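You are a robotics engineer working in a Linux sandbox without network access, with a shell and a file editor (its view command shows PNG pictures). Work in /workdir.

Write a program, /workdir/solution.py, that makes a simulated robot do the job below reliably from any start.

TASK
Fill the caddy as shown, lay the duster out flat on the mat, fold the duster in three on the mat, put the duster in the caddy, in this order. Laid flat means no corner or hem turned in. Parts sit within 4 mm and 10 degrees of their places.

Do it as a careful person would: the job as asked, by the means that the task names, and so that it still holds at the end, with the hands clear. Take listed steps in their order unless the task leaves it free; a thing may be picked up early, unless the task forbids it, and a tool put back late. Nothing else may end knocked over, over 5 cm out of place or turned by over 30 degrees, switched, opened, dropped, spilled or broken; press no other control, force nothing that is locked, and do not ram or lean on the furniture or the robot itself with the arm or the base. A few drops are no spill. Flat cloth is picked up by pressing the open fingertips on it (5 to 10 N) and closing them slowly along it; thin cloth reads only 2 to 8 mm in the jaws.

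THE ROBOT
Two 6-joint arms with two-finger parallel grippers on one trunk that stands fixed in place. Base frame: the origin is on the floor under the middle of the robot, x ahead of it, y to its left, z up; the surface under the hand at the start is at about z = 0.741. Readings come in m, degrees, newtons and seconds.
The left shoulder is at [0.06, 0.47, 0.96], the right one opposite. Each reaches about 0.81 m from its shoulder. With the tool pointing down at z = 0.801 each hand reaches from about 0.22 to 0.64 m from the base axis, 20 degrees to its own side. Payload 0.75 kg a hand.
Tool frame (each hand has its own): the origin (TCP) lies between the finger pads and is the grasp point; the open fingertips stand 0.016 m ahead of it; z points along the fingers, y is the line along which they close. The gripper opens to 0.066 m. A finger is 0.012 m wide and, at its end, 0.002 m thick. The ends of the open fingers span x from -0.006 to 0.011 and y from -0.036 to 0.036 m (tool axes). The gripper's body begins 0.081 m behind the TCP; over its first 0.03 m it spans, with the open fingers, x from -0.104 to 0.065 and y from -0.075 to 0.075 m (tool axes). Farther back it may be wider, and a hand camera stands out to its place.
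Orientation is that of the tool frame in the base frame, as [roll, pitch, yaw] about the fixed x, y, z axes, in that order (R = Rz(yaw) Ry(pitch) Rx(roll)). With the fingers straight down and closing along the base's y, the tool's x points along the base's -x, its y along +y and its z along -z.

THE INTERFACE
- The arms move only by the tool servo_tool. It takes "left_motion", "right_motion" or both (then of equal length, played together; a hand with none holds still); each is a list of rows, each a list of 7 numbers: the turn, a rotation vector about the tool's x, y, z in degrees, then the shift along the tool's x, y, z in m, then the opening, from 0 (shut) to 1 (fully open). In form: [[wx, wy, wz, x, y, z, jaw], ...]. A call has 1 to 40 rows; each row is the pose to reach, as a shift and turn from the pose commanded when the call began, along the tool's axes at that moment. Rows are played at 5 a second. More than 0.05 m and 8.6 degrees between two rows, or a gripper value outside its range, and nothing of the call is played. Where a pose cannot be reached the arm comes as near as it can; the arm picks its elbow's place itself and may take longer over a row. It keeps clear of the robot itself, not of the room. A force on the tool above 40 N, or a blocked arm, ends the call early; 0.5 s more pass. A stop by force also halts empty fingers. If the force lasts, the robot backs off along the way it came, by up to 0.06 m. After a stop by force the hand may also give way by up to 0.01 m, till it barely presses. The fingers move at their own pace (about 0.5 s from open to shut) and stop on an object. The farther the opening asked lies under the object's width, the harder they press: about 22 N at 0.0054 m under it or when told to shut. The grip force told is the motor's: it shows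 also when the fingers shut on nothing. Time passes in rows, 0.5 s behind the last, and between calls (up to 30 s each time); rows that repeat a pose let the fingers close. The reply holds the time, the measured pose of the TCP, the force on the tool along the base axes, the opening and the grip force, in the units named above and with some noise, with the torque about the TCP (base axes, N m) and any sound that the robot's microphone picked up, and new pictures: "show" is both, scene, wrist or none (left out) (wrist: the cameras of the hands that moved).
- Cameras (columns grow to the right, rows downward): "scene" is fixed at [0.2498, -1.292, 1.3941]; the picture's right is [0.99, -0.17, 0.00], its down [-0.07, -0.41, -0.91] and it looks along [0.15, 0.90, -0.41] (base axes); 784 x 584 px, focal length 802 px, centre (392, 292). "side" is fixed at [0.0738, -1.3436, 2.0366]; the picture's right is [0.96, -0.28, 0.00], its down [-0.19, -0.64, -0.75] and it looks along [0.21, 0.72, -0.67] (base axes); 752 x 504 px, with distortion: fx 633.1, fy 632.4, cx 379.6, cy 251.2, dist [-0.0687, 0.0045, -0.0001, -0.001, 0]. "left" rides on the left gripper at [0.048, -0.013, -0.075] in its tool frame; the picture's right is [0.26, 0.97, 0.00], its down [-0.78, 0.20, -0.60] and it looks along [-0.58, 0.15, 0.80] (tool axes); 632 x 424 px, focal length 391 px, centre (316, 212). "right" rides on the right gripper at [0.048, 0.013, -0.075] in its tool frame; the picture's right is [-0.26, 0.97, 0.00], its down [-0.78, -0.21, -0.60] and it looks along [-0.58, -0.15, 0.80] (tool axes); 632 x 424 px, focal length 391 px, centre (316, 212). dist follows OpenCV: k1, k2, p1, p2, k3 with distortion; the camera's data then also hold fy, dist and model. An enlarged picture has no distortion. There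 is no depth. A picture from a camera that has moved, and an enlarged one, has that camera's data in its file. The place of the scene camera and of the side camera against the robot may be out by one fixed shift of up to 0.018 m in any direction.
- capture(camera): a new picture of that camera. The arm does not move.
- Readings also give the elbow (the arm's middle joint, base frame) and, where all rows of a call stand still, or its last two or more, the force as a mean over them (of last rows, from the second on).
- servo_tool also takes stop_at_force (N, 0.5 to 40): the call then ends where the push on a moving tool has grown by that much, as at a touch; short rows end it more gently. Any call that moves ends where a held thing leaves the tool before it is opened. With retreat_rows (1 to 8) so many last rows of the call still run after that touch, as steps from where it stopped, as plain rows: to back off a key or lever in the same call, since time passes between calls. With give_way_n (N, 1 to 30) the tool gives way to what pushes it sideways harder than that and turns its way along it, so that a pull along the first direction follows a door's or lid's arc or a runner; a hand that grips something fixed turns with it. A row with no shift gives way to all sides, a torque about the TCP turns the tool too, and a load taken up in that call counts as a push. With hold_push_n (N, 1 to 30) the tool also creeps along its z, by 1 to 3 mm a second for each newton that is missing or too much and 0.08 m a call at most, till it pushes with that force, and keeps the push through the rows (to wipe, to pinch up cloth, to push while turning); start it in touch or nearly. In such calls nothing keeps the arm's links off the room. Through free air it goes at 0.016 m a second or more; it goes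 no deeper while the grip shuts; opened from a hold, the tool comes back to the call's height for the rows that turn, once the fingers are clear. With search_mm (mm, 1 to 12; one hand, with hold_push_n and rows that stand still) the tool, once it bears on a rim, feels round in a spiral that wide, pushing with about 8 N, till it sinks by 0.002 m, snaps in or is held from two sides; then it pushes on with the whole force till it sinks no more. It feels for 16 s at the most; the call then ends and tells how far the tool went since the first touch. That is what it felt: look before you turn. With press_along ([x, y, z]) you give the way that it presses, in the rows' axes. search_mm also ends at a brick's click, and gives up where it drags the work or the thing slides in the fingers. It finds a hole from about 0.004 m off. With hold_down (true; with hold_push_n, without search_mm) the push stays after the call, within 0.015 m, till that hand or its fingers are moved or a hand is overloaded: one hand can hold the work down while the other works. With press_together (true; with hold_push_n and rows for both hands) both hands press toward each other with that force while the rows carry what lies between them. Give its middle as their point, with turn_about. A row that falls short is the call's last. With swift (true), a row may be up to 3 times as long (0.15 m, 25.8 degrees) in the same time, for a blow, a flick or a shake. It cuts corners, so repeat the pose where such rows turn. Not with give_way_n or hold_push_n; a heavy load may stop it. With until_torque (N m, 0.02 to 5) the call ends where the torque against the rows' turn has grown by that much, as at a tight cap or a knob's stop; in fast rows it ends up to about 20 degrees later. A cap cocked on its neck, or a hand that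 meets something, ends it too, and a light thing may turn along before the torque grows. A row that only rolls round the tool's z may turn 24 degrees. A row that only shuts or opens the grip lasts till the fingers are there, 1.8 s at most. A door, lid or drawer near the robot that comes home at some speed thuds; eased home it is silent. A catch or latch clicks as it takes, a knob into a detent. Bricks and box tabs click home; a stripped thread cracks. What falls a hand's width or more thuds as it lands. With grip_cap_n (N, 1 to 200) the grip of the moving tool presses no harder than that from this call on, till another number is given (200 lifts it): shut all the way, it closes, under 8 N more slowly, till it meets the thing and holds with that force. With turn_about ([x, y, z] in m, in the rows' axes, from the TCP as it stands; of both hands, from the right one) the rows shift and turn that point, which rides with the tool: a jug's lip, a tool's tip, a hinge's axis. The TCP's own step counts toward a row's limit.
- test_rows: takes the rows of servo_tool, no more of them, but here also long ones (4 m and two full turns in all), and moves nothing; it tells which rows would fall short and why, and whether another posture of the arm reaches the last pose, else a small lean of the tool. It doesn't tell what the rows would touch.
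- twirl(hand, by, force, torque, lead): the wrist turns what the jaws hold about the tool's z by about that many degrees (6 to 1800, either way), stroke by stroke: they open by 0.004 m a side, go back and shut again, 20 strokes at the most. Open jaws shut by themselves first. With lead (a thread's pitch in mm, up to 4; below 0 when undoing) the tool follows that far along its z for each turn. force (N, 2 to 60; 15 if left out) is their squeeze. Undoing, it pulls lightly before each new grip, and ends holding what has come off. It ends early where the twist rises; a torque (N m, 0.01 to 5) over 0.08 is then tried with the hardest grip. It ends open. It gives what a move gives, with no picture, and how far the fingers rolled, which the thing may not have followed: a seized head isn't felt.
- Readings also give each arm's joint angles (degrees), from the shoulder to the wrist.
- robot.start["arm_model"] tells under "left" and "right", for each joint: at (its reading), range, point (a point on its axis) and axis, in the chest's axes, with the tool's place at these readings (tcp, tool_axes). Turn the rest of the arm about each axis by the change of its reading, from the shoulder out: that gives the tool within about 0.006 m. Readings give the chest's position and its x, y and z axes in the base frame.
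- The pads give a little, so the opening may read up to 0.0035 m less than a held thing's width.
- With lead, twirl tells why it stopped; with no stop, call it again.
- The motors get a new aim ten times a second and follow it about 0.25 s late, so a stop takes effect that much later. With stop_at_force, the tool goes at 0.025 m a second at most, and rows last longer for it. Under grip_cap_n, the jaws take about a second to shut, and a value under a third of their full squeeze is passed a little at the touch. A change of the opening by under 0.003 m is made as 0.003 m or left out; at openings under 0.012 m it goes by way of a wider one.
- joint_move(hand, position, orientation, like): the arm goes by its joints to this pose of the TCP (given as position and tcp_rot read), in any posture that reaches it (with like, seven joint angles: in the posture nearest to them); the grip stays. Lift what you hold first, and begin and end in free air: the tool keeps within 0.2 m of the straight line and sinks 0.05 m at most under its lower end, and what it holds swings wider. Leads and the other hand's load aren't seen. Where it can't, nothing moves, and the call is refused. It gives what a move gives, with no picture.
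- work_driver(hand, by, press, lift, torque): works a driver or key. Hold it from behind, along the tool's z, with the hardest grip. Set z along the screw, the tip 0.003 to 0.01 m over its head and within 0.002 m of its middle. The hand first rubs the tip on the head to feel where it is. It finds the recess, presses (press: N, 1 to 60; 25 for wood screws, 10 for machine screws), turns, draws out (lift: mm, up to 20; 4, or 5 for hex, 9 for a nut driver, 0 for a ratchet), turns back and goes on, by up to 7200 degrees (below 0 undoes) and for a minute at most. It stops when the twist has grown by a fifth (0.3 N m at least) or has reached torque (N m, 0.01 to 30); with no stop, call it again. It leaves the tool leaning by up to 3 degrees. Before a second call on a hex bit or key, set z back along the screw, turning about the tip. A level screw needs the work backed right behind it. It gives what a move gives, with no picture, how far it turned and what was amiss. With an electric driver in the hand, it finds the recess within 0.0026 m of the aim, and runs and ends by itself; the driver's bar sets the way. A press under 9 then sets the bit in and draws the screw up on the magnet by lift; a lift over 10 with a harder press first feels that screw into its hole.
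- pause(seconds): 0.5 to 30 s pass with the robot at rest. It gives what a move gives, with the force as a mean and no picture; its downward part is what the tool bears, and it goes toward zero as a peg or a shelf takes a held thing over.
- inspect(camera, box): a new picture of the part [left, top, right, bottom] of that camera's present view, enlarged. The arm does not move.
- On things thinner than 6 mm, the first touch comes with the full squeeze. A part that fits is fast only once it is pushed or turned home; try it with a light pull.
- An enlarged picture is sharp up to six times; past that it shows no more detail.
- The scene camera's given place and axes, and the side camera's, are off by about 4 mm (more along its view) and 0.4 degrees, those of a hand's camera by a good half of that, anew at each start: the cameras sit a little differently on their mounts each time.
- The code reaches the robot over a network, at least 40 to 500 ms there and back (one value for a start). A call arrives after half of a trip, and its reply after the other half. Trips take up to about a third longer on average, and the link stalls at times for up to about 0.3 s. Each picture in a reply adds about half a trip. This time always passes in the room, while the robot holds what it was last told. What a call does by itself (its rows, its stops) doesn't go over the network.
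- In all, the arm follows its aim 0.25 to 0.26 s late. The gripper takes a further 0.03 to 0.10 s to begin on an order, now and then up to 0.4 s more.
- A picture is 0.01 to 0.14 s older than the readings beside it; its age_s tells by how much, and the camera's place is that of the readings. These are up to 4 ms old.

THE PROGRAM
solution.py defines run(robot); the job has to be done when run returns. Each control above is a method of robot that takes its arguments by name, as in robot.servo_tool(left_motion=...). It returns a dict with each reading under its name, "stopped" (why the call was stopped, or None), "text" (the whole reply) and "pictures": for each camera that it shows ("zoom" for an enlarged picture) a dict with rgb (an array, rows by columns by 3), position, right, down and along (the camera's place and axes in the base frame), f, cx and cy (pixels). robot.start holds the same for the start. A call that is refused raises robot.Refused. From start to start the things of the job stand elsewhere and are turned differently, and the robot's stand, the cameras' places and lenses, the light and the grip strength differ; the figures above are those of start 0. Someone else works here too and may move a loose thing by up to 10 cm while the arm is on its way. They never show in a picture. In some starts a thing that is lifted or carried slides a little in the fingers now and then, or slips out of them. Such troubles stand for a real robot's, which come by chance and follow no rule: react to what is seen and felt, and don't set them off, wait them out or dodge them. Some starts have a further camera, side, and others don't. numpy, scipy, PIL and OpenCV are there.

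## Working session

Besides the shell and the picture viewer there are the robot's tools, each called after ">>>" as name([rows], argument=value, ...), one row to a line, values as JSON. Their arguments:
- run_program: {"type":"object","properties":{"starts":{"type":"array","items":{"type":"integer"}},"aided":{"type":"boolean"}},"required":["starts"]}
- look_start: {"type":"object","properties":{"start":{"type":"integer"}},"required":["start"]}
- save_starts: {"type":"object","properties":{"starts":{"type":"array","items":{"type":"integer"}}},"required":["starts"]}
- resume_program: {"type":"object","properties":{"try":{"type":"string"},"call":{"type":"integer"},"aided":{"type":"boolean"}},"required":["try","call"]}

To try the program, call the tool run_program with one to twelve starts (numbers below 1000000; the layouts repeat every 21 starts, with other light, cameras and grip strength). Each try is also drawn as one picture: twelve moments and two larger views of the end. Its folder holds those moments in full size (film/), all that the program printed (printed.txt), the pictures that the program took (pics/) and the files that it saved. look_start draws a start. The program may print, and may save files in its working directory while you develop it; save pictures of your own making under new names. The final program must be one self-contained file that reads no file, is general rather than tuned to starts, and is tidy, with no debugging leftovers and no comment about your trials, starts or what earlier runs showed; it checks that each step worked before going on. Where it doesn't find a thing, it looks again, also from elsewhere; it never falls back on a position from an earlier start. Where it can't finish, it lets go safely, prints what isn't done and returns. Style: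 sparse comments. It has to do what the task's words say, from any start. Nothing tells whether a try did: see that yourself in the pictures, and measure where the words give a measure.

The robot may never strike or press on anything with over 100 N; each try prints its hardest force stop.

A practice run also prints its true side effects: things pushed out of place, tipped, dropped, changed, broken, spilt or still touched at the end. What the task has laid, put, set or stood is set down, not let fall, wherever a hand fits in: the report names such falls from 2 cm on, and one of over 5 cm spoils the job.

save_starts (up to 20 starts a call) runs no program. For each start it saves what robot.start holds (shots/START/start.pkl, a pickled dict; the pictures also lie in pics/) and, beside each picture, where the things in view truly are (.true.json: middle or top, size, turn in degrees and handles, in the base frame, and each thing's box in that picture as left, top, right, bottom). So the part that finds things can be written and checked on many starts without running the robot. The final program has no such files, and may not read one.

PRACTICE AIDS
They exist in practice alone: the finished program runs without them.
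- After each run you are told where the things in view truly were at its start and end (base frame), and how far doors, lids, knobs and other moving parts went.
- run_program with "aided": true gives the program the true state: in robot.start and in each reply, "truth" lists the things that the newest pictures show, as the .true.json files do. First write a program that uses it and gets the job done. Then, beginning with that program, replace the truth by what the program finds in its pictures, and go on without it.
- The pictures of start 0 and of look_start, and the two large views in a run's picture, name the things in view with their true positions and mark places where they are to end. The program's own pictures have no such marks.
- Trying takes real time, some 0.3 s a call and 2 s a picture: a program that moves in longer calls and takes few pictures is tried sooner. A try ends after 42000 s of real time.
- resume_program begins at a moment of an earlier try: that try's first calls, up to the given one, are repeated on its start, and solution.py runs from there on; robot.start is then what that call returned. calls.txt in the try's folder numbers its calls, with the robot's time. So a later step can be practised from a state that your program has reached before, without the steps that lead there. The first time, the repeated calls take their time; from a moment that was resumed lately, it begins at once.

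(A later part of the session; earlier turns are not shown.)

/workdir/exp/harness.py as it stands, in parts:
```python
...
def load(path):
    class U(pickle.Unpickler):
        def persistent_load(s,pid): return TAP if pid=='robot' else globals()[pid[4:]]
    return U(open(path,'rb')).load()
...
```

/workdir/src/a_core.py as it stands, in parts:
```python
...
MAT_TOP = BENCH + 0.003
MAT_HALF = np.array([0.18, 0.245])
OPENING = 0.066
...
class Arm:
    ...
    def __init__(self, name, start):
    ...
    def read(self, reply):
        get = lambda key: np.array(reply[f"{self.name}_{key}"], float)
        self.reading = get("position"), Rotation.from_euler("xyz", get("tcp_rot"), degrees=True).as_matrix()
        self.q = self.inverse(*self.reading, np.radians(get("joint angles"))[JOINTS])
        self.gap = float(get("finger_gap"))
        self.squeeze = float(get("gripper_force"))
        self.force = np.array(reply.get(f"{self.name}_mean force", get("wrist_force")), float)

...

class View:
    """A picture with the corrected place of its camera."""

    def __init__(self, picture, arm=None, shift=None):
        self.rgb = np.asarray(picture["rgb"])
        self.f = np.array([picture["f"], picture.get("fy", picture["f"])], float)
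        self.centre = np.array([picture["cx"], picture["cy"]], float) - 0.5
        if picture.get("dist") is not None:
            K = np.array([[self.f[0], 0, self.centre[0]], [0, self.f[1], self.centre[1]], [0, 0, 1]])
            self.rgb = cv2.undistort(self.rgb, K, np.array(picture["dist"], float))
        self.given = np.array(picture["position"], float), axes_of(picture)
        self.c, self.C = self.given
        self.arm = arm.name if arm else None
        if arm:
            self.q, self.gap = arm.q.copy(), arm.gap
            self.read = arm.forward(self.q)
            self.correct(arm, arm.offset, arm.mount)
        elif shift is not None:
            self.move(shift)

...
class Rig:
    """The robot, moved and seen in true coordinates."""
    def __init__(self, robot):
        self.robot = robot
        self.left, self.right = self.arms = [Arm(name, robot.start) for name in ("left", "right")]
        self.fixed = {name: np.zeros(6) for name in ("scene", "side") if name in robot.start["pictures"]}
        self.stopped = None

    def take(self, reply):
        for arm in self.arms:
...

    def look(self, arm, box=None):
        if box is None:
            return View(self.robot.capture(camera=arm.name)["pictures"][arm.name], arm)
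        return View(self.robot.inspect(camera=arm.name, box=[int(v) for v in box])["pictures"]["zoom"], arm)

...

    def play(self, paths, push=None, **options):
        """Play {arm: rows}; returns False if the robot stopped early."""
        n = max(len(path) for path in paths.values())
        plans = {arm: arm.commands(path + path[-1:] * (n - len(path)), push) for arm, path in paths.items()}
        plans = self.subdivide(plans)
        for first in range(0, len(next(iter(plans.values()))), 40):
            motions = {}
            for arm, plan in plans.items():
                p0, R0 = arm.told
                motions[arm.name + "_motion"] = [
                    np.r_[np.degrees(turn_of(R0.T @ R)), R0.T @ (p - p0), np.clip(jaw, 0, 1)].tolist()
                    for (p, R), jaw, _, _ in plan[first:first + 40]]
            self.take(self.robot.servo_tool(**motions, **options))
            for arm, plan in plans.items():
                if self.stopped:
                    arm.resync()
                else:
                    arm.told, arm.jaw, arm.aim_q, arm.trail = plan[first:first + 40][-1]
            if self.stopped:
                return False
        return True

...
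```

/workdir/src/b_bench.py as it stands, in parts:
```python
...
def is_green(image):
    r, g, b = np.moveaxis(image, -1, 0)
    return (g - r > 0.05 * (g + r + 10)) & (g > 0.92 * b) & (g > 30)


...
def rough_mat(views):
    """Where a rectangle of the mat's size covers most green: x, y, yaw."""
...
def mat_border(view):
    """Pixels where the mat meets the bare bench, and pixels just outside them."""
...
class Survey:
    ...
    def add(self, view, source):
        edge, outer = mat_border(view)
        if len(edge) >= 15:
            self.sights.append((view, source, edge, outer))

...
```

```bash
cd /workdir; cat src/b_bench.py; cat exp/harness.py; cat exp/e3.py; cat exp/tools.py
```

```text
def blurred(rgb, sigma=1.0):
    return cv2.GaussianBlur(rgb.astype(np.float32), (0, 0), sigma)


def tidy(mask, close=0, open_=0):
    mask = mask.astype(np.uint8)
    for size, how in ((close, cv2.MORPH_CLOSE), (open_, cv2.MORPH_OPEN)):
        if size:
            mask = cv2.morphologyEx(mask, how, cv2.getStructuringElement(cv2.MORPH_ELLIPSE, (size, size)))
    return mask > 0


def largest(mask):
    labels, count = ndimage.label(mask)
    return labels == 1 + np.bincount(labels.ravel())[1:].argmax() if count else mask


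def is_green(image):
    r, g, b = np.moveaxis(image, -1, 0)
    return (g - r > 0.05 * (g + r + 10)) & (g > 0.92 * b) & (g > 30)


def grid(centre, half, step, z):
    """Points of a level grid; rows run along x, columns along y."""
    xs, ys = (centre[i] + np.arange(-half[i], half[i] + step / 2, step) for i in (0, 1))
    x, y = np.meshgrid(xs, ys, indexing="ij")
    return np.stack([x, y, np.full_like(x, z)], -1)


def rough_mat(views):
    """Where a rectangle of the mat's size covers most green: x, y, yaw."""
    step = 0.005
    points = grid((0.5, 0.0), (0.45, 0.7), step, MAT_TOP)
    votes = np.zeros(points.shape[:2], np.float32)
    for view in views:
        image = blurred(view.rgb, 2.0)
        green = is_green(image)
        pale = ~green & (image.min(-1) > 75)
        votes += view.sample(green.astype(np.float32) - pale, points)
    best = None
    for yaw in range(-20, 21, 4):
        local = grid((0, 0), (0.33, 0.33), step, 0)[..., :2] @ planar(yaw)
        kernel = (np.abs(local) <= MAT_HALF).all(-1).astype(np.float32)
        score = cv2.filter2D(votes, -1, kernel / kernel.sum(), borderType=cv2.BORDER_CONSTANT)
        index = np.unravel_index(score.argmax(), score.shape)
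        if best is None or score[index] > best[0]:
            best = score[index], np.r_[points[index][:2], yaw]
    return best[1] if best[0] > 0.3 else None


def mat_border(view):
    """Pixels where the mat meets the bare bench, and pixels just outside them."""
    image = blurred(view.rgb)
    green = tidy(is_green(blurred(view.rgb, 1.5)), 5, 5)
    labels, count = ndimage.label(green)
    sizes = np.bincount(labels.ravel())
    green &= sizes[labels] > 0.3 * sizes[1:].max(initial=0)
    outlines = cv2.findContours(green.astype(np.uint8), cv2.RETR_EXTERNAL, cv2.CHAIN_APPROX_NONE)[0]
    if not outlines:
        return np.zeros((0, 2)), np.zeros((0, 2))
    pixels = np.vstack([outline[::5, 0] for outline in outlines])
    pixels = pixels[view.inside(pixels, 8)]
    dv, du = np.gradient(blurred(green, 4.0))
    normals = -unit(np.c_[du[pixels[:, 1], pixels[:, 0]], dv[pixels[:, 1], pixels[:, 0]]])
    steps = np.arange(-6, 6.1, 0.25)
    line = pixels[:, None] + normals[:, None] * steps[:, None]
    profile = np.stack([ndimage.map_coordinates(image[..., k], [line[..., 1], line[..., 0]], order=1) for k in range(3)], -1)
    inner, outer = profile[:, :8].mean(1), profile[:, -8:].mean(1)
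    bare = (outer[:, 0] > 1.3 * inner[:, 0]) & (outer[:, 2] > 0.62 * outer[:, 0]) & (outer[:, 1] > 0.8 * outer[:, 0])
    peak = np.gradient(profile[..., 0], axis=1)[:, 6:-6].argmax(1) + 6
    edge = pixels + normals * steps[peak, None]
    return edge[bare], (edge + 3 * normals)[bare]


class Survey:
    """Fits the mat's place, the joints' offsets and the cameras' mounts to the mat's border."""

    def __init__(self, rig, mat):
        self.rig, self.mat, self.sights = rig, np.array(mat, float), []

    def add(self, view, source):
        edge, outer = mat_border(view)
        if len(edge) >= 15:
            self.sights.append((view, source, edge, outer))

    def sides(self, view, edge, outer):
        local = lambda pixels: (view.onto(pixels, MAT_TOP)[:, :2] - self.mat[:2]) @ planar(self.mat[2])
        here = local(edge)
        outward = local(outer) - here
        beyond = np.abs(here) - MAT_HALF
        cost = np.abs(beyond) + np.maximum(beyond[:, ::-1], 0) + 0.1 * (unit(outward) * np.sign(here) < 0.5)
        axis = cost.argmin(1)
        rows = np.arange(len(axis))
        keep = cost[rows, axis] < 0.08
        return axis[keep], np.sign(here[rows, axis])[keep], edge[keep]

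    def solve(self, scales=(15.0, 4.0, 1.0)):
        rig = self.rig
        names = list(rig.fixed)
        start = np.r_[self.mat[:2], np.radians(self.mat[2]),
                      np.ravel([np.r_[arm.offset, arm.mount] for arm in rig.arms]),
                      np.ravel([rig.fixed[name] for name in names]), np.zeros(6 * len(self.sights))]
        spread = np.r_[1, 1, 1, np.tile(np.r_[np.radians([1.5, 1.5, 1.5, 3, 1.5, 2.5]), [0.003] * 3, [0.0015] * 3], 2),
                       np.tile([0.006] * 3 + [0.012] * 3, len(names))]
        first = len(spread)
        spread = np.r_[spread, np.full(6 * len(self.sights), np.radians(0.1))]
        prior = np.r_[start[:3], np.zeros(len(start) - 3)]

        def columns(i):
            source = self.sights[i][1]
            if source in names:
                return np.r_[0:3, 27 + 6 * names.index(source) + np.arange(6)]
            return np.r_[0:3, 3 + 12 * rig.arms.index(source) + np.arange(12), first + 6 * i + np.arange(6)]

        def misses(i, x, match=None):
            view, source = self.sights[i][:2]
            if source in names:
                view.move(x[3:])
            else:
                view.correct(source, x[3:9] + x[15:], x[9:15])
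            if match is None:
                return None
            axis, sign, edge = match
            points = view.onto(edge, MAT_TOP)
            local = (points[:, :2] - x[:2]) @ planar(np.degrees(x[2]))
            return (local[np.arange(len(axis)), axis] * sign - MAT_HALF[axis]) * 390 / np.linalg.norm(points - view.c, axis=1)

        x = start
        for scale in np.repeat(scales, 4):
            H, g = np.diag(spread ** -2.0), (x - prior) / spread ** 2
            self.mat = np.r_[x[:2], np.degrees(x[2])]
            self.misfit = []
            for i, (view, _, edge, outer) in enumerate(self.sights):
                own = columns(i)
                misses(i, x[own])
                match = self.sides(view, edge, outer)
                r = misses(i, x[own], match)
                J = np.stack([misses(i, x[own] + 1e-5 * e, match) - r for e in np.eye(len(own))], 1) / 1e-5
                weight = 0.1 / scale ** 2 / (1 + (r / scale) ** 2)
                H[np.ix_(own, own)] += J.T @ (J * weight[:, None])
                g[own] += J.T @ (r * weight)
                self.misfit.append(np.median(np.abs(r)) if len(r) else np.inf)
            x = x - np.linalg.solve(H, g)
        self.mat = np.r_[x[:2], np.degrees(x[2])]
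        for k, arm in enumerate(rig.arms):
            arm.offset, arm.mount = x[3 + 12 * k:9 + 12 * k], x[9 + 12 * k:15 + 12 * k]
        for k, name in enumerate(names):
            rig.fixed[name] = x[27 + 6 * k:33 + 6 * k]


def eye_pose(arm, eye, facing, lean, bank=0.0):
    """The tool's pose that puts the hand's camera at `eye`."""
    R = tool(facing, lean) @ turn([np.radians(bank), 0, 0])
    return np.asarray(eye, float) - R @ arm.eye[0], R


def survey_bench(rig):
    pictures = rig.robot.start["pictures"]
    fixed = [View(pictures[name]) for name in rig.fixed]
    mat = rough_mat(fixed + [View(pictures[arm.name], arm) for arm in rig.arms])
    if mat is None:
        raise Failed("the mat was not found")
    survey = Survey(rig, mat)
    for view, name in zip(fixed, rig.fixed):
        survey.add(view, name)
    for arm in rig.arms:
        survey.add(View(pictures[arm.name], arm), arm)
    # Camera's place from the mat's near edge and from its middle line, height, facing, lean.
    stations = [(0.04, 0.19, 0.40, 0, -18), (0.20, 0.33, 0.33, -65, -14), (0.00, 0.16, 0.24, -45, 2),
                (0.13, 0.15, 0.20, 75, -5), (0.12, 0.30, 0.20, -5, 8), (-0.01, 0.34, 0.30, -30, -10)]
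    for dx, dy, height, facing, lean in stations:
        paths = {}
        for arm in rig.arms:
            eye = np.array([mat[0] - MAT_HALF[0] + dx, mat[1] + arm.side * dy, BENCH + height + 0.04])
            p, R = eye_pose(arm, eye, arm.side * facing, lean)
            while not arm.reaches(p, R):
                p[:2] += 0.01 * unit(arm.shoulder[:2] - p[:2])
            paths[arm] = arm.path((p, R), rest=1)
        rig.play(paths)
        for arm in rig.arms:
            survey.add(rig.look(arm), arm)
    survey.solve()
    return survey


import pickle, time, os, sys, traceback
np.set_printoptions(precision=4, suppress=True, linewidth=170)
class Tap:
    def __init__(s, robot):
        s._r=robot; s.start=robot.start; s.Refused=robot.Refused; s.log=[]; s.t0=time.time(); s.last=robot.start; s.truth=robot.start.get('truth',[]); s.time=robot.start.get('time',0)
        s.log.append(('start',{},s.strip(robot.start)))
    def strip(s,r):
        e={k:v for k,v in r.items() if k!='pictures'}
        e['pictures']={c:{a:b for a,b in p.items() if a!='rgb'} for c,p in r.get('pictures',{}).items()}; e['wall']=time.time()-s.t0
        return e
    def __getattr__(s,name):
        f=getattr(s._r,name)
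        def call(**kw):
            r=f(**kw); s.log.append((name,kw,s.strip(r))); s.truth=r.get('truth',s.truth)
            if 'time' in r: s.last=r; s.time=r['time']
            if r.get('stopped'): print(f'  [call {len(s.log)-1} stopped: {r["stopped"]}]')
            return r
        return call
    @property
    def n(s): return len(s.log)-1
TAP=None
def truth(name,key=None):
    for t in TAP.truth:
        if t['name']==name and (key is None or key in t): return t
def say(*a):
    print(f'[{TAP.n} t={TAP.time:.0f} w={time.time()-TAP.t0:.0f}]',*a,flush=True)
def show(arm,t=''):
    p,R=arm.pose; a,A=arm.aim
    say(t,arm.name,'p',p,'err',((p-a)*1e3).round(1),np.degrees(turn_of(R@A.T)).round(1),'F',arm.force.round(1),'gap',arm.gap,arm.squeeze)
def dump(obj,name):
    import io
    class P(pickle.Pickler):
        def persistent_id(s,o):
            if o is TAP: return 'robot'
            if isinstance(o,type) and o.__module__==__name__: return 'cls:'+o.__name__
            return None
        def reducer_override(s,o):
            if type(o).__module__==__name__ and not isinstance(o,type) and hasattr(o,'__dict__') and not callable(o):
                return (object.__new__,(type(o),),o.__dict__)
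            return NotImplemented
    with open(f'ck_{name}_{TAP.n}.pkl','wb') as f: P(f).dump(obj)
    say('checkpoint',name)
def load(path):
    class U(pickle.Unpickler):
        def persistent_load(s,pid): return TAP if pid=='robot' else globals()[pid[4:]]
    return U(open(path,'rb')).load()
def run(robot):
    global TAP
    TAP=Tap(robot)
    try: main(TAP)
    except Exception: traceback.print_exc(file=sys.stdout)
    finally:
        say('end'); pickle.dump(TAP.log,open('log.pkl','wb'))
def duster():
    d=truth('duster')
    if d: say('duster',d['own_corners'],d['lies_open'],d['top_z'])
    return d
def main(robot):
    print(os.getcwd(), os.path.exists('/workdir/exp/e3.py'))
    rig=Rig(robot); sv=survey_bench(rig); L,Rr=rig.arms
    say('mat',sv.mat,truth('mat'),np.round(sv.misfit,2))
    for a in rig.arms: say(np.degrees(a.offset).round(2),np.degrees(a.mount[:3]).round(2),a.mount[3:]*1e3)
    say(rig.fixed)
    dump((rig,sv),'survey')
    rig.look_fixed('scene'); d=duster()
    C=np.array(d['own_corners']); k=np.argmin(C[:,0]+C[:,1]); c=C[k]
    g=c[:2]+0.035*unit(C.mean(0)[:2]-c[:2])
    f=-45; lean=L.lean_for([at(g,0.76)],f); R=tool(f,lean); say(g,lean)
    rig.play({L:L.path((at(g,0.85),R,0.6)),Rr:Rr.path(([0.3,-0.4,1.0],tool(0)))})
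    rig.move(L,(at(g,0.775),),speed=0.08); show(L); rig.settle(L); show(L); rig.look(L)
    tip=at(g,0.742)-TIP*R[:,2]
    rig.move(L,(tip,),speed=0.04); show(L)
    for F in(3,7):
        rig.move(L,(tip,),rows=2,push=-F*UP); show(L,f'push{F}')
    rig.look(L); rig.look_fixed('scene'); duster()
    rig.move(L,(None,None,0),rows=10,rest=2,push=-7*UP); show(L,'closed'); rig.look(L); duster()
    rig.move(L,(tip+0.04*UP,),speed=0.05); show(L,'lifted'); rig.look(L); rig.look_fixed('scene'); duster()
    dump((rig,sv),'lifted')
    goal=sv.mat[:2]+[-0.12,-0.02]; lean=L.lean_for([at(goal,0.8)],f)
    rig.move(L,(at(goal,0.79),tool(f,lean)),speed=0.08); show(L,'dragged'); rig.look(L); rig.look_fixed('scene'); duster()
    rig.move(L,(at(goal,0.765),),speed=0.08); rig.move(L,(None,None,0.6),rest=2); rig.move(L,(at(goal+[-0.05,0.1],0.9),)); rig.look_fixed('scene'); duster()
    robot.pause(seconds=2); rig.look_fixed('scene'); duster()
import numpy as np, cv2, pickle, json, glob, os
from scipy.spatial.transform import Rotation as Rot
np.set_printoptions(precision=4, suppress=True, linewidth=170)
def loadpic(path):
    p=json.load(open(path[:-4]+'.json'))
    for k in('position','right','down','along'): p[k]=np.array(p[k])
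    p['rgb']=cv2.imread(path)[:,:,::-1].copy()
    return p
def montage(files,out,cols=4,w=474,labels=None):
    ims=[]
    for i,f in enumerate(files):
        im=cv2.imread(f) if isinstance(f,str) else f
        h=int(w*0.72)
        s=min(w/im.shape[1],h/im.shape[0])
        im=cv2.resize(im,None,fx=s,fy=s,interpolation=cv2.INTER_AREA)
        c=np.zeros((h,w,3),np.uint8); c[:im.shape[0],:im.shape[1]]=im[:h,:w]
        t=labels[i] if labels else (os.path.basename(f)[:-4] if isinstance(f,str) else str(i))
        cv2.putText(c,str(t),(5,20),0,0.6,(0,0,255),2); ims.append(c)
    while len(ims)%cols: ims.append(np.zeros_like(ims[0]))
    cv2.imwrite(out,np.vstack([np.hstack(ims[k:k+cols]) for k in range(0,len(ims),cols)]),[cv2.IMWRITE_JPEG_QUALITY,88] if out.endswith('jpg') else [])
if __name__=='__main__':
    import sys
    montage(sys.argv[4:],sys.argv[1],int(sys.argv[2]),int(sys.argv[3]))
```

```bash
cd /workdir; python3 exp/tools.py v/m.jpg 2 780 shots/2/pics/000_scene.png shots/2/pics/000_side.png shots/2/pics/000_left.png shots/2/pics/000_right.png; cat shots/2/pics/000_side.true.json | head -c 5000
```

```text
{"time_s": 0.0, "things": [{"name": "caddy", "centre": [0.431, -0.354, 0.755], "size": [0.204, 0.326, 0.03], "yaw": -91.0, "tilt": 0, "foot_top_z": [0.74, 0.77], "box": [384, 176, 500, 249]}, {"name": "beeswax tin", "centre": [0.295, 0.369, 0.757], "size": [0.046, 0.046, 0.034], "yaw": -100.0, "tilt": 0, "foot_top_z": [0.74, 0.774], "box": [303, 346, 323, 367]}, {"name": "cork rubbing block", "centre": [0.305, 0.453, 0.758], "size": [0.044, 0.024, 0.036], "yaw": -177.0, "tilt": 0, "foot_top_z": [0.74, 0.776], "box": [276, 362, 296, 385]}, {"name": "pale filler stick", "centre": [0.378, 0.318, 0.765], "size": [0.016, 0.016, 0.05], "yaw": 72.0, "tilt": 0, "foot_top_z":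 [0.74, 0.79], "box": [301, 320, 308, 336]}, {"name": "dark filler stick", "centre": [0.311, 0.298, 0.765], "size": [0.016, 0.016, 0.05], "yaw": 113.0, "tilt": 0, "foot_top_z": [0.74, 0.79], "box": [324, 327, 331, 344]}, {"name": "small oil bottle", "centre": [0.364, 0.408, 0.781], "size": [0.03, 0.03, 0.083], "yaw": 61.0, "tilt": 0, "foot_top_z": [0.74, 0.823], "box": [276, 331, 290, 360]}, {"name": "duster", "centre": [0.534, 0.378, 0.752], "corners": [[0.413, 0.481, 0.741], [0.462, 0.26, 0.746], [0.633, 0.311, 0.742], [0.626, 0.48, 0.742]], "top_z": 0.786, "own_corners": [[0.413, 0.481, 0.741], [0.462, 0.26, 0.746], [0.633, 0.311, 0.742], [0.626, 0.48, 0.742]], "lies_open": 0.51, "box": [201, 288, 299, 362]}, {"name": "mat", "top": [0.44, 0.015, 0.743], "size": [0.49, 0.36], "yaw": -90.0}, {"name": "caddy", "top": [0.431, -0.386, 0.746], "size": [0.126, 0.312], "yaw": -91.0}, {"name": "leaflet", "centre": [0.769, 0.22, 0.873], "size": [0.42, 0.193, 0.265], "yaw": -90.0, "tilt": 0, "foot_top_z": [0.74, 1.005], "box": [153, 147, 301, 304]}]}
```

View /workdir/v/m.jpg

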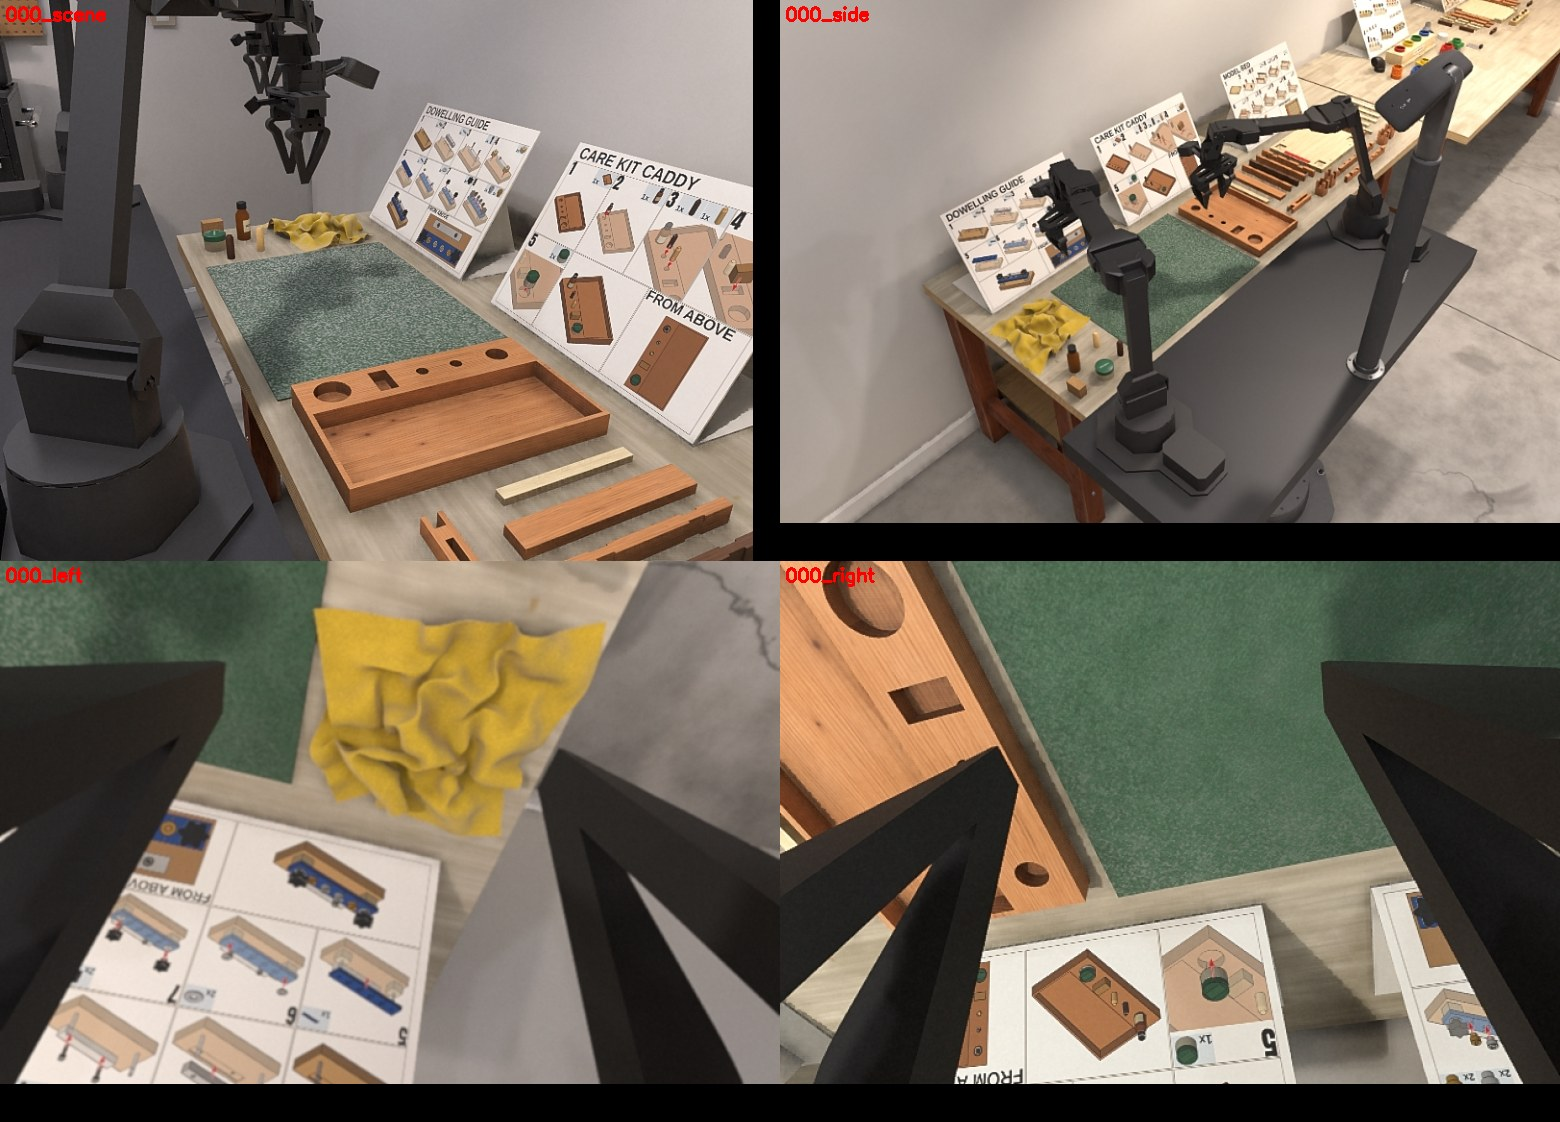

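View /workdir/start0/pics/000_scene.png

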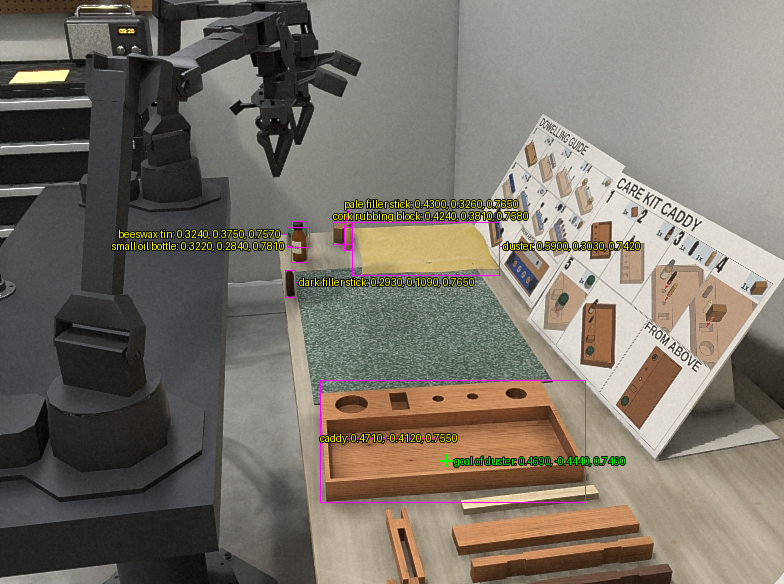

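```bash
cd /workdir; python3 - <<'E'
import re
s=open('src/a_core.py').read()
s=s.replace('''    def __init__(self, picture, arm=None, shift=None):
        self.rgb = np.asarray(picture["rgb"])
''','''    def __init__(self, picture, gain, arm=None, shift=None):
        self.rgb = np.asarray(picture["rgb"], np.float32) * np.float32(gain)
''')
s=s.replace('''class View:
''','''def rough_gain(rgb):
    """Gains that give the pale parts of a picture the bench's share of red."""
    pixels = cv2.blur(np.asarray(rgb, np.float32), (5, 5))[::3, ::3].reshape(-1, 3)
    pale = pixels[(pixels.min(1) > 0.6 * np.percentile(pixels[:, 1], 90)) & (pixels.max(1) < 1.45 * pixels.min(1))]
    red = np.median(pale[:, 0] / pale[:, 1]) if len(pale) > 300 else BENCH_RGB[0] / BENCH_RGB[1]
    return np.array([BENCH_RGB[0] / BENCH_RGB[1] / red, 1.0, 1.0])


class View:
''')
s=s.replace('''MAT_HALF =''','''BENCH_RGB = np.array([180.0, 170.0, 150.0])
MAT_HALF =''')
s=s.replace('''        self.stopped = None

    def take''','''        self.gain = {name: rough_gain(picture["rgb"]) for name, picture in robot.start["pictures"].items()}
        self.stopped = None

    def take''')
a=s.index('    def look(self, arm, box=None):'); b=s.index('    def play(self')
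s=s[:a]+'''    def view(self, name, picture):
        if name in self.fixed:
            return View(picture, self.gain[name], shift=self.fixed[name])
        return View(picture, self.gain[name], getattr(self, name))

    def look(self, name, box=None):
        if box is None:
            return self.view(name, self.robot.capture(camera=name)["pictures"][name])
        return self.view(name, self.robot.inspect(camera=name, box=[int(v) for v in box])["pictures"]["zoom"])

'''+s[b:]
open('src/a_core.py','w').write(s)
s=open('src/b_bench.py').read()
s=s.replace('''    return (g - r > 0.05 * (g + r + 10)) & (g > 0.92 * b) & (g > 30)''','''    return (g - r > least * (g + r + 10)) & (g > 0.88 * b) & (g > 30)''').replace('def is_green(image):','def is_green(image, least=0.035):')
s=s.replace('''        green = is_green(image)
        pale = ~green & (image.min(-1) > 75)''','''        green = is_green(image, 0.015)
        pale = (image[..., 0] > image[..., 1]) & (image[..., 0] > 90)''')
s=s.replace('''    fixed = [View(pictures[name]) for name in rig.fixed]
    mat = rough_mat(fixed + [View(pictures[arm.name], arm) for arm in rig.arms])
''','''    views = {name: rig.view(name, picture) for name, picture in pictures.items()}
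    mat = rough_mat(views.values())
''')
s=s.replace('''    for view, name in zip(fixed, rig.fixed):
        survey.add(view, name)
    for arm in rig.arms:
        survey.add(View(pictures[arm.name], arm), arm)
''','''    for name, view in views.items():
        survey.add(view, name if name in rig.fixed else getattr(rig, name))
''').replace('rig.look(arm), arm','rig.look(arm.name), arm')
open('src/b_bench.py','w').write(s)
s=open('exp/e3.py').read()
s=s.replace('look_fixed','look').replace('rig.look(L)',"rig.look('left')")
open('exp/e3.py','w').write(s)
E
cat > exp/t_mat.py <<'E'
import pickle,json,sys
exec(open('src/a_core.py').read()+open('src/b_bench.py').read())
class R: pass
for s in range(40):
    r=R(); r.start=pickle.load(open(f'shots/{s}/start.pkl','rb'))
    rig=Rig(r); views={n:rig.view(n,p) for n,p in r.start['pictures'].items()}
    m=rough_mat(views.values()); m2=rough_mat([v for n,v in views.items() if n!='side'])
    t=[x for x in json.load(open(f'shots/{s}/pics/000_side.true.json'))['things'] if x['name']=='mat']
    t=t[0]['top'] if t else [0,0]
    f=lambda m: None if m is None else (np.round((m[:2]-t[:2])*1e3),m[2])
    print(s,f(m),f(m2),{n:round(g[0],2) for n,g in rig.gain.items()},[len(mat_border(v)[0]) for v in views.values()])
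E
python3 exp/t_mat.py
```

```text
0 (array([ 5., 10.]), np.float64(0.0)) (array([0., 0.]), np.float64(-4.0)) {'scene': np.float64(1.05), 'right': np.float64(1.05), 'left': np.float64(1.04), 'side': np.float64(1.04)} [27, 137, 58, 48]
1 (array([10., 10.]), np.float64(0.0)) (array([ 5., 15.]), np.float64(0.0)) {'scene': np.float64(1.1), 'right': np.float64(1.07), 'left': np.float64(1.02), 'side': np.float64(1.13)} [32, 90, 33, 23]
2 (array([0., 5.]), np.float64(0.0)) (array([-5.,  5.]), np.float64(0.0)) {'scene': np.float64(1.01), 'right': np.float64(1.02), 'left': np.float64(0.99), 'side': np.float64(0.99)} [18, 96, 41, 42]
3 (array([0., 5.]), np.float64(0.0)) (array([5., 5.]), np.float64(0.0)) {'scene': np.float64(1.03), 'right': np.float64(0.99), 'left': np.float64(1.03), 'side': np.float64(1.01)} [19, 74, 65, 52]
4 (array([5., 0.]), np.float64(0.0)) (array([10.,  5.]), np.float64(0.0)) {'scene': np.float64(1.06), 'right': np.float64(1.03), 'left': np.float64(1.09), 'side': np.float64(0.98)} [43, 86, 22, 41]
5 (array([0., 0.]), np.float64(0.0)) (array([0., 0.]), np.float64(0.0)) {'scene': np.float64(1.06), 'right': np.float64(1.11), 'left': np.float64(1.07), 'side': np.float64(1.06)} [21, 88, 9, 42]
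6 (array([0., 0.]), np.float64(0.0)) (array([10., -5.]), np.float64(0.0)) {'scene': np.float64(1.05), 'right': np.float64(1.05), 'left': np.float64(1.03), 'side': np.float64(1.04)} [72, 81, 36, 44]
7 (array([ 0., 10.]), np.float64(0.0)) (array([5., 0.]), np.float64(0.0)) {'scene': np.float64(0.99), 'right': np.float64(0.95), 'left': np.float64(1.01), 'side': np.float64(0.99)} [27, 117, 48, 24]
8 (array([10.,  0.]), np.float64(0.0)) (array([ 10., -10.]), np.float64(-4.0)) {'scene': np.float64(1.05), 'right': np.float64(0.99), 'left': np.float64(0.99), 'side': np.float64(0.99)} [50, 86, 62, 52]
9 (array([5., 0.]), np.float64(0.0)) (array([  0., -10.]), np.float64(0.0)) {'scene': np.float64(0.99), 'right': np.float64(1.04), 'left': np.float64(1.02), 'side': np.float64(1.02)} [43, 82, 75, 47]
10 (array([5., 0.]), np.float64(0.0)) (array([ 5., -5.]), np.float64(0.0)) {'scene': np.float64(1.1), 'right': np.float64(1.01), 'left': np.float64(0.97), 'side': np.float64(1.01)} [71, 100, 90, 36]
11 (array([10., -5.]), np.float64(0.0)) (array([10., 10.]), np.float64(0.0)) {'scene': np.float64(1.05), 'right': np.float64(1.12), 'left': np.float64(1.08), 'side': np.float64(1.07)} [12, 93, 50, 69]
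12 (array([15.,  5.]), np.float64(0.0)) (array([ 15., -30.]), np.float64(0.0)) {'scene': np.float64(0.96), 'right': np.float64(1.02), 'left': np.float64(1.08), 'side': np.float64(1.05)} [14, 177, 69, 102]
13 (array([5., 0.]), np.float64(0.0)) (array([0., 5.]), np.float64(0.0)) {'scene': np.float64(1.04), 'right': np.float64(1.01), 'left': np.float64(1.06), 'side': np.float64(1.03)} [49, 104, 81, 54]
14 (array([ 0., -5.]), np.float64(0.0)) (array([-5., -5.]), np.float64(0.0)) {'scene': np.float64(1.02), 'right': np.float64(0.98), 'left': np.float64(1.04), 'side': np.float64(1.02)} [19, 91, 29, 39]
15 (array([-5.,  5.]), np.float64(0.0)) (array([-10.,   5.]), np.float64(0.0)) {'scene': np.float64(1.05), 'right': np.float64(1.09), 'left': np.float64(1.1), 'side': np.float64(1.05)} [50, 108, 113, 107]
16 (array([5., 0.]), np.float64(0.0)) (array([5., 0.]), np.float64(0.0)) {'scene': np.float64(1.06), 'right': np.float64(1.04), 'left': np.float64(1.07), 'side': np.float64(1.03)} [50, 121, 55, 32]
17 (array([0., 5.]), np.float64(0.0)) (array([0., 0.]), np.float64(0.0)) {'scene': np.float64(1.01), 'right': np.float64(0.98), 'left': np.float64(1.03), 'side': np.float64(1.03)} [61, 92, 38, 51]
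18 (array([10., 15.]), np.float64(0.0)) (array([ 5., 10.]), np.float64(0.0)) {'scene': np.float64(1.11), 'right': np.float64(1.0), 'left': np.float64(1.05), 'side': np.float64(1.06)} [73, 100, 46, 20]
19 (array([0., 0.]), np.float64(0.0)) (array([-5., -5.]), np.float64(0.0)) {'scene': np.float64(1.04), 'right': np.float64(1.01), 'left': np.float64(1.02), 'side': np.float64(1.05)} [18, 109, 53, 72]
20 (array([  5., -25.]), np.float64(0.0)) (array([  5., -35.]), np.float64(0.0)) {'scene': np.float64(1.04), 'right': np.float64(1.04), 'left': np.float64(1.01), 'side': np.float64(1.13)} [38, 126, 26, 59]
21 (array([ 0., -5.]), np.float64(0.0)) (array([ 0., -5.]), np.float64(0.0)) {'scene': np.float64(1.0), 'right': np.float64(1.02), 'left': np.float64(1.01), 'side': np.float64(0.99)} [46, 104, 51, 56]
22 (array([10.,  0.]), np.float64(0.0)) (array([10., 15.]), np.float64(0.0)) {'scene': np.float64(1.02), 'right': np.float64(1.05), 'left': np.float64(1.09), 'side': np.float64(1.03)} [60, 92, 57, 112]
23 (array([0., 5.]), np.float64(0.0)) (array([0., 5.]), np.float64(0.0)) {'scene': np.float64(1.04), 'right': np.float64(1.0), 'left': np.float64(1.02), 'side': np.float64(0.97)} [11, 101, 78, 42]
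24 (array([5., 0.]), np.float64(0.0)) (array([5., 5.]), np.float64(0.0)) {'scene': np.float64(1.02), 'right': np.float64(0.97), 'left': np.float64(1.02), 'side': np.float64(1.01)} [13, 78, 21, 34]
25 (array([-5.,  0.]), np.float64(0.0)) (array([0., 0.]), np.float64(0.0)) {'scene': np.float64(1.07), 'right': np.float64(1.04), 'left': np.float64(1.06), 'side': np.float64(1.04)} [76, 120, 17, 36]
26 (array([0., 0.]), np.float64(0.0)) (array([5., 5.]), np.float64(0.0)) {'scene': np.float64(1.01), 'right': np.float64(1.01), 'left': np.float64(1.01), 'side': np.float64(1.02)} [12, 87, 25, 32]
27 (array([-5.,  5.]), np.float64(0.0)) (array([-5., 25.]), np.float64(0.0)) {'scene': np.float64(1.04), 'right': np.float64(1.02), 'left': np.float64(1.05), 'side': np.float64(1.0)} [29, 89, 77, 98]
28 (array([5., 0.]), np.float64(0.0)) (array([ 5., 20.]), np.float64(0.0)) {'scene': np.float64(1.03), 'right': np.float64(1.03), 'left': np.float64(1.05), 'side': np.float64(1.09)} [15, 93, 52, 61]
29 (array([ 5., -5.]), np.float64(0.0)) (array([ 5., -5.]), np.float64(0.0)) {'scene': np.float64(1.08), 'right': np.float64(1.0), 'left': np.float64(1.02), 'side': np.float64(1.03)} [45, 133, 99, 32]
30 (array([-5., 10.]), np.float64(0.0)) (array([-5.,  5.]), np.float64(0.0)) {'scene': np.float64(1.03), 'right': np.float64(1.03), 'left': np.float64(1.04), 'side': np.float64(1.06)} [78, 72, 61, 72]
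31 (array([0., 0.]), np.float64(0.0)) (array([0., 0.]), np.float64(0.0)) {'scene': np.float64(1.03), 'right': np.float64(1.04), 'left': np.float64(1.04), 'side': np.float64(1.06)} [69, 99, 86, 73]
32 (array([ 5., 10.]), np.float64(0.0)) (array([ 5., 15.]), np.float64(0.0)) {'scene': np.float64(1.0), 'right': np.float64(0.96), 'left': np.float64(0.97), 'side': np.float64(1.0)} [23, 89, 29, 45]
33 (array([5., 5.]), np.float64(0.0)) (array([10., -5.]), np.float64(0.0)) {'scene': np.float64(1.02), 'right': np.float64(0.99), 'left': np.float64(1.0), 'side': np.float64(1.05)} [57, 168, 79, 110]
34 (array([ 5., -5.]), np.float64(0.0)) (array([ 10., -10.]), np.float64(4.0)) {'scene': np.float64(0.96), 'right': np.float64(1.04), 'left': np.float64(1.05), 'side': np.float64(1.08)} [29, 164, 73, 87]
35 (array([  5., -20.]), np.float64(0.0)) (array([  5., -25.]), np.float64(0.0)) {'scene': np.float64(1.0), 'right': np.float64(0.99), 'left': np.float64(1.02), 'side': np.float64(1.01)} [52, 106, 0, 66]
36 (array([ 5., 15.]), np.float64(0.0)) (array([ 0., 30.]), np.float64(0.0)) {'scene': np.float64(1.06), 'right': np.float64(1.0), 'left': np.float64(1.05), 'side': np.float64(1.05)} [68, 99, 62, 84]
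37 (array([ 0., -5.]), np.float64(0.0)) (array([-5., -5.]), np.float64(0.0)) {'scene': np.float64(1.08), 'right': np.float64(1.0), 'left': np.float64(1.02), 'side': np.float64(1.0)} [93, 127, 108, 73]
38 (array([  5., -10.]), np.float64(-4.0)) (array([  0., -15.]), np.float64(-4.0)) {'scene': np.float64(1.04), 'right': np.float64(1.03), 'left': np.float64(1.03), 'side': np.float64(0.96)} [16, 74, 50, 30]
39 (array([0., 5.]), np.float64(0.0)) (array([-5., 20.]), np.float64(0.0)) {'scene': np.float64(1.04), 'right': np.float64(1.02), 'left': np.float64(1.06), 'side': np.float64(1.03)} [22, 161, 36, 26]
```

```bash
cd /workdir; cat src/a_core.py src/b_bench.py exp/harness.py exp/e3.py > solution.py
```

```text
(no output)
```

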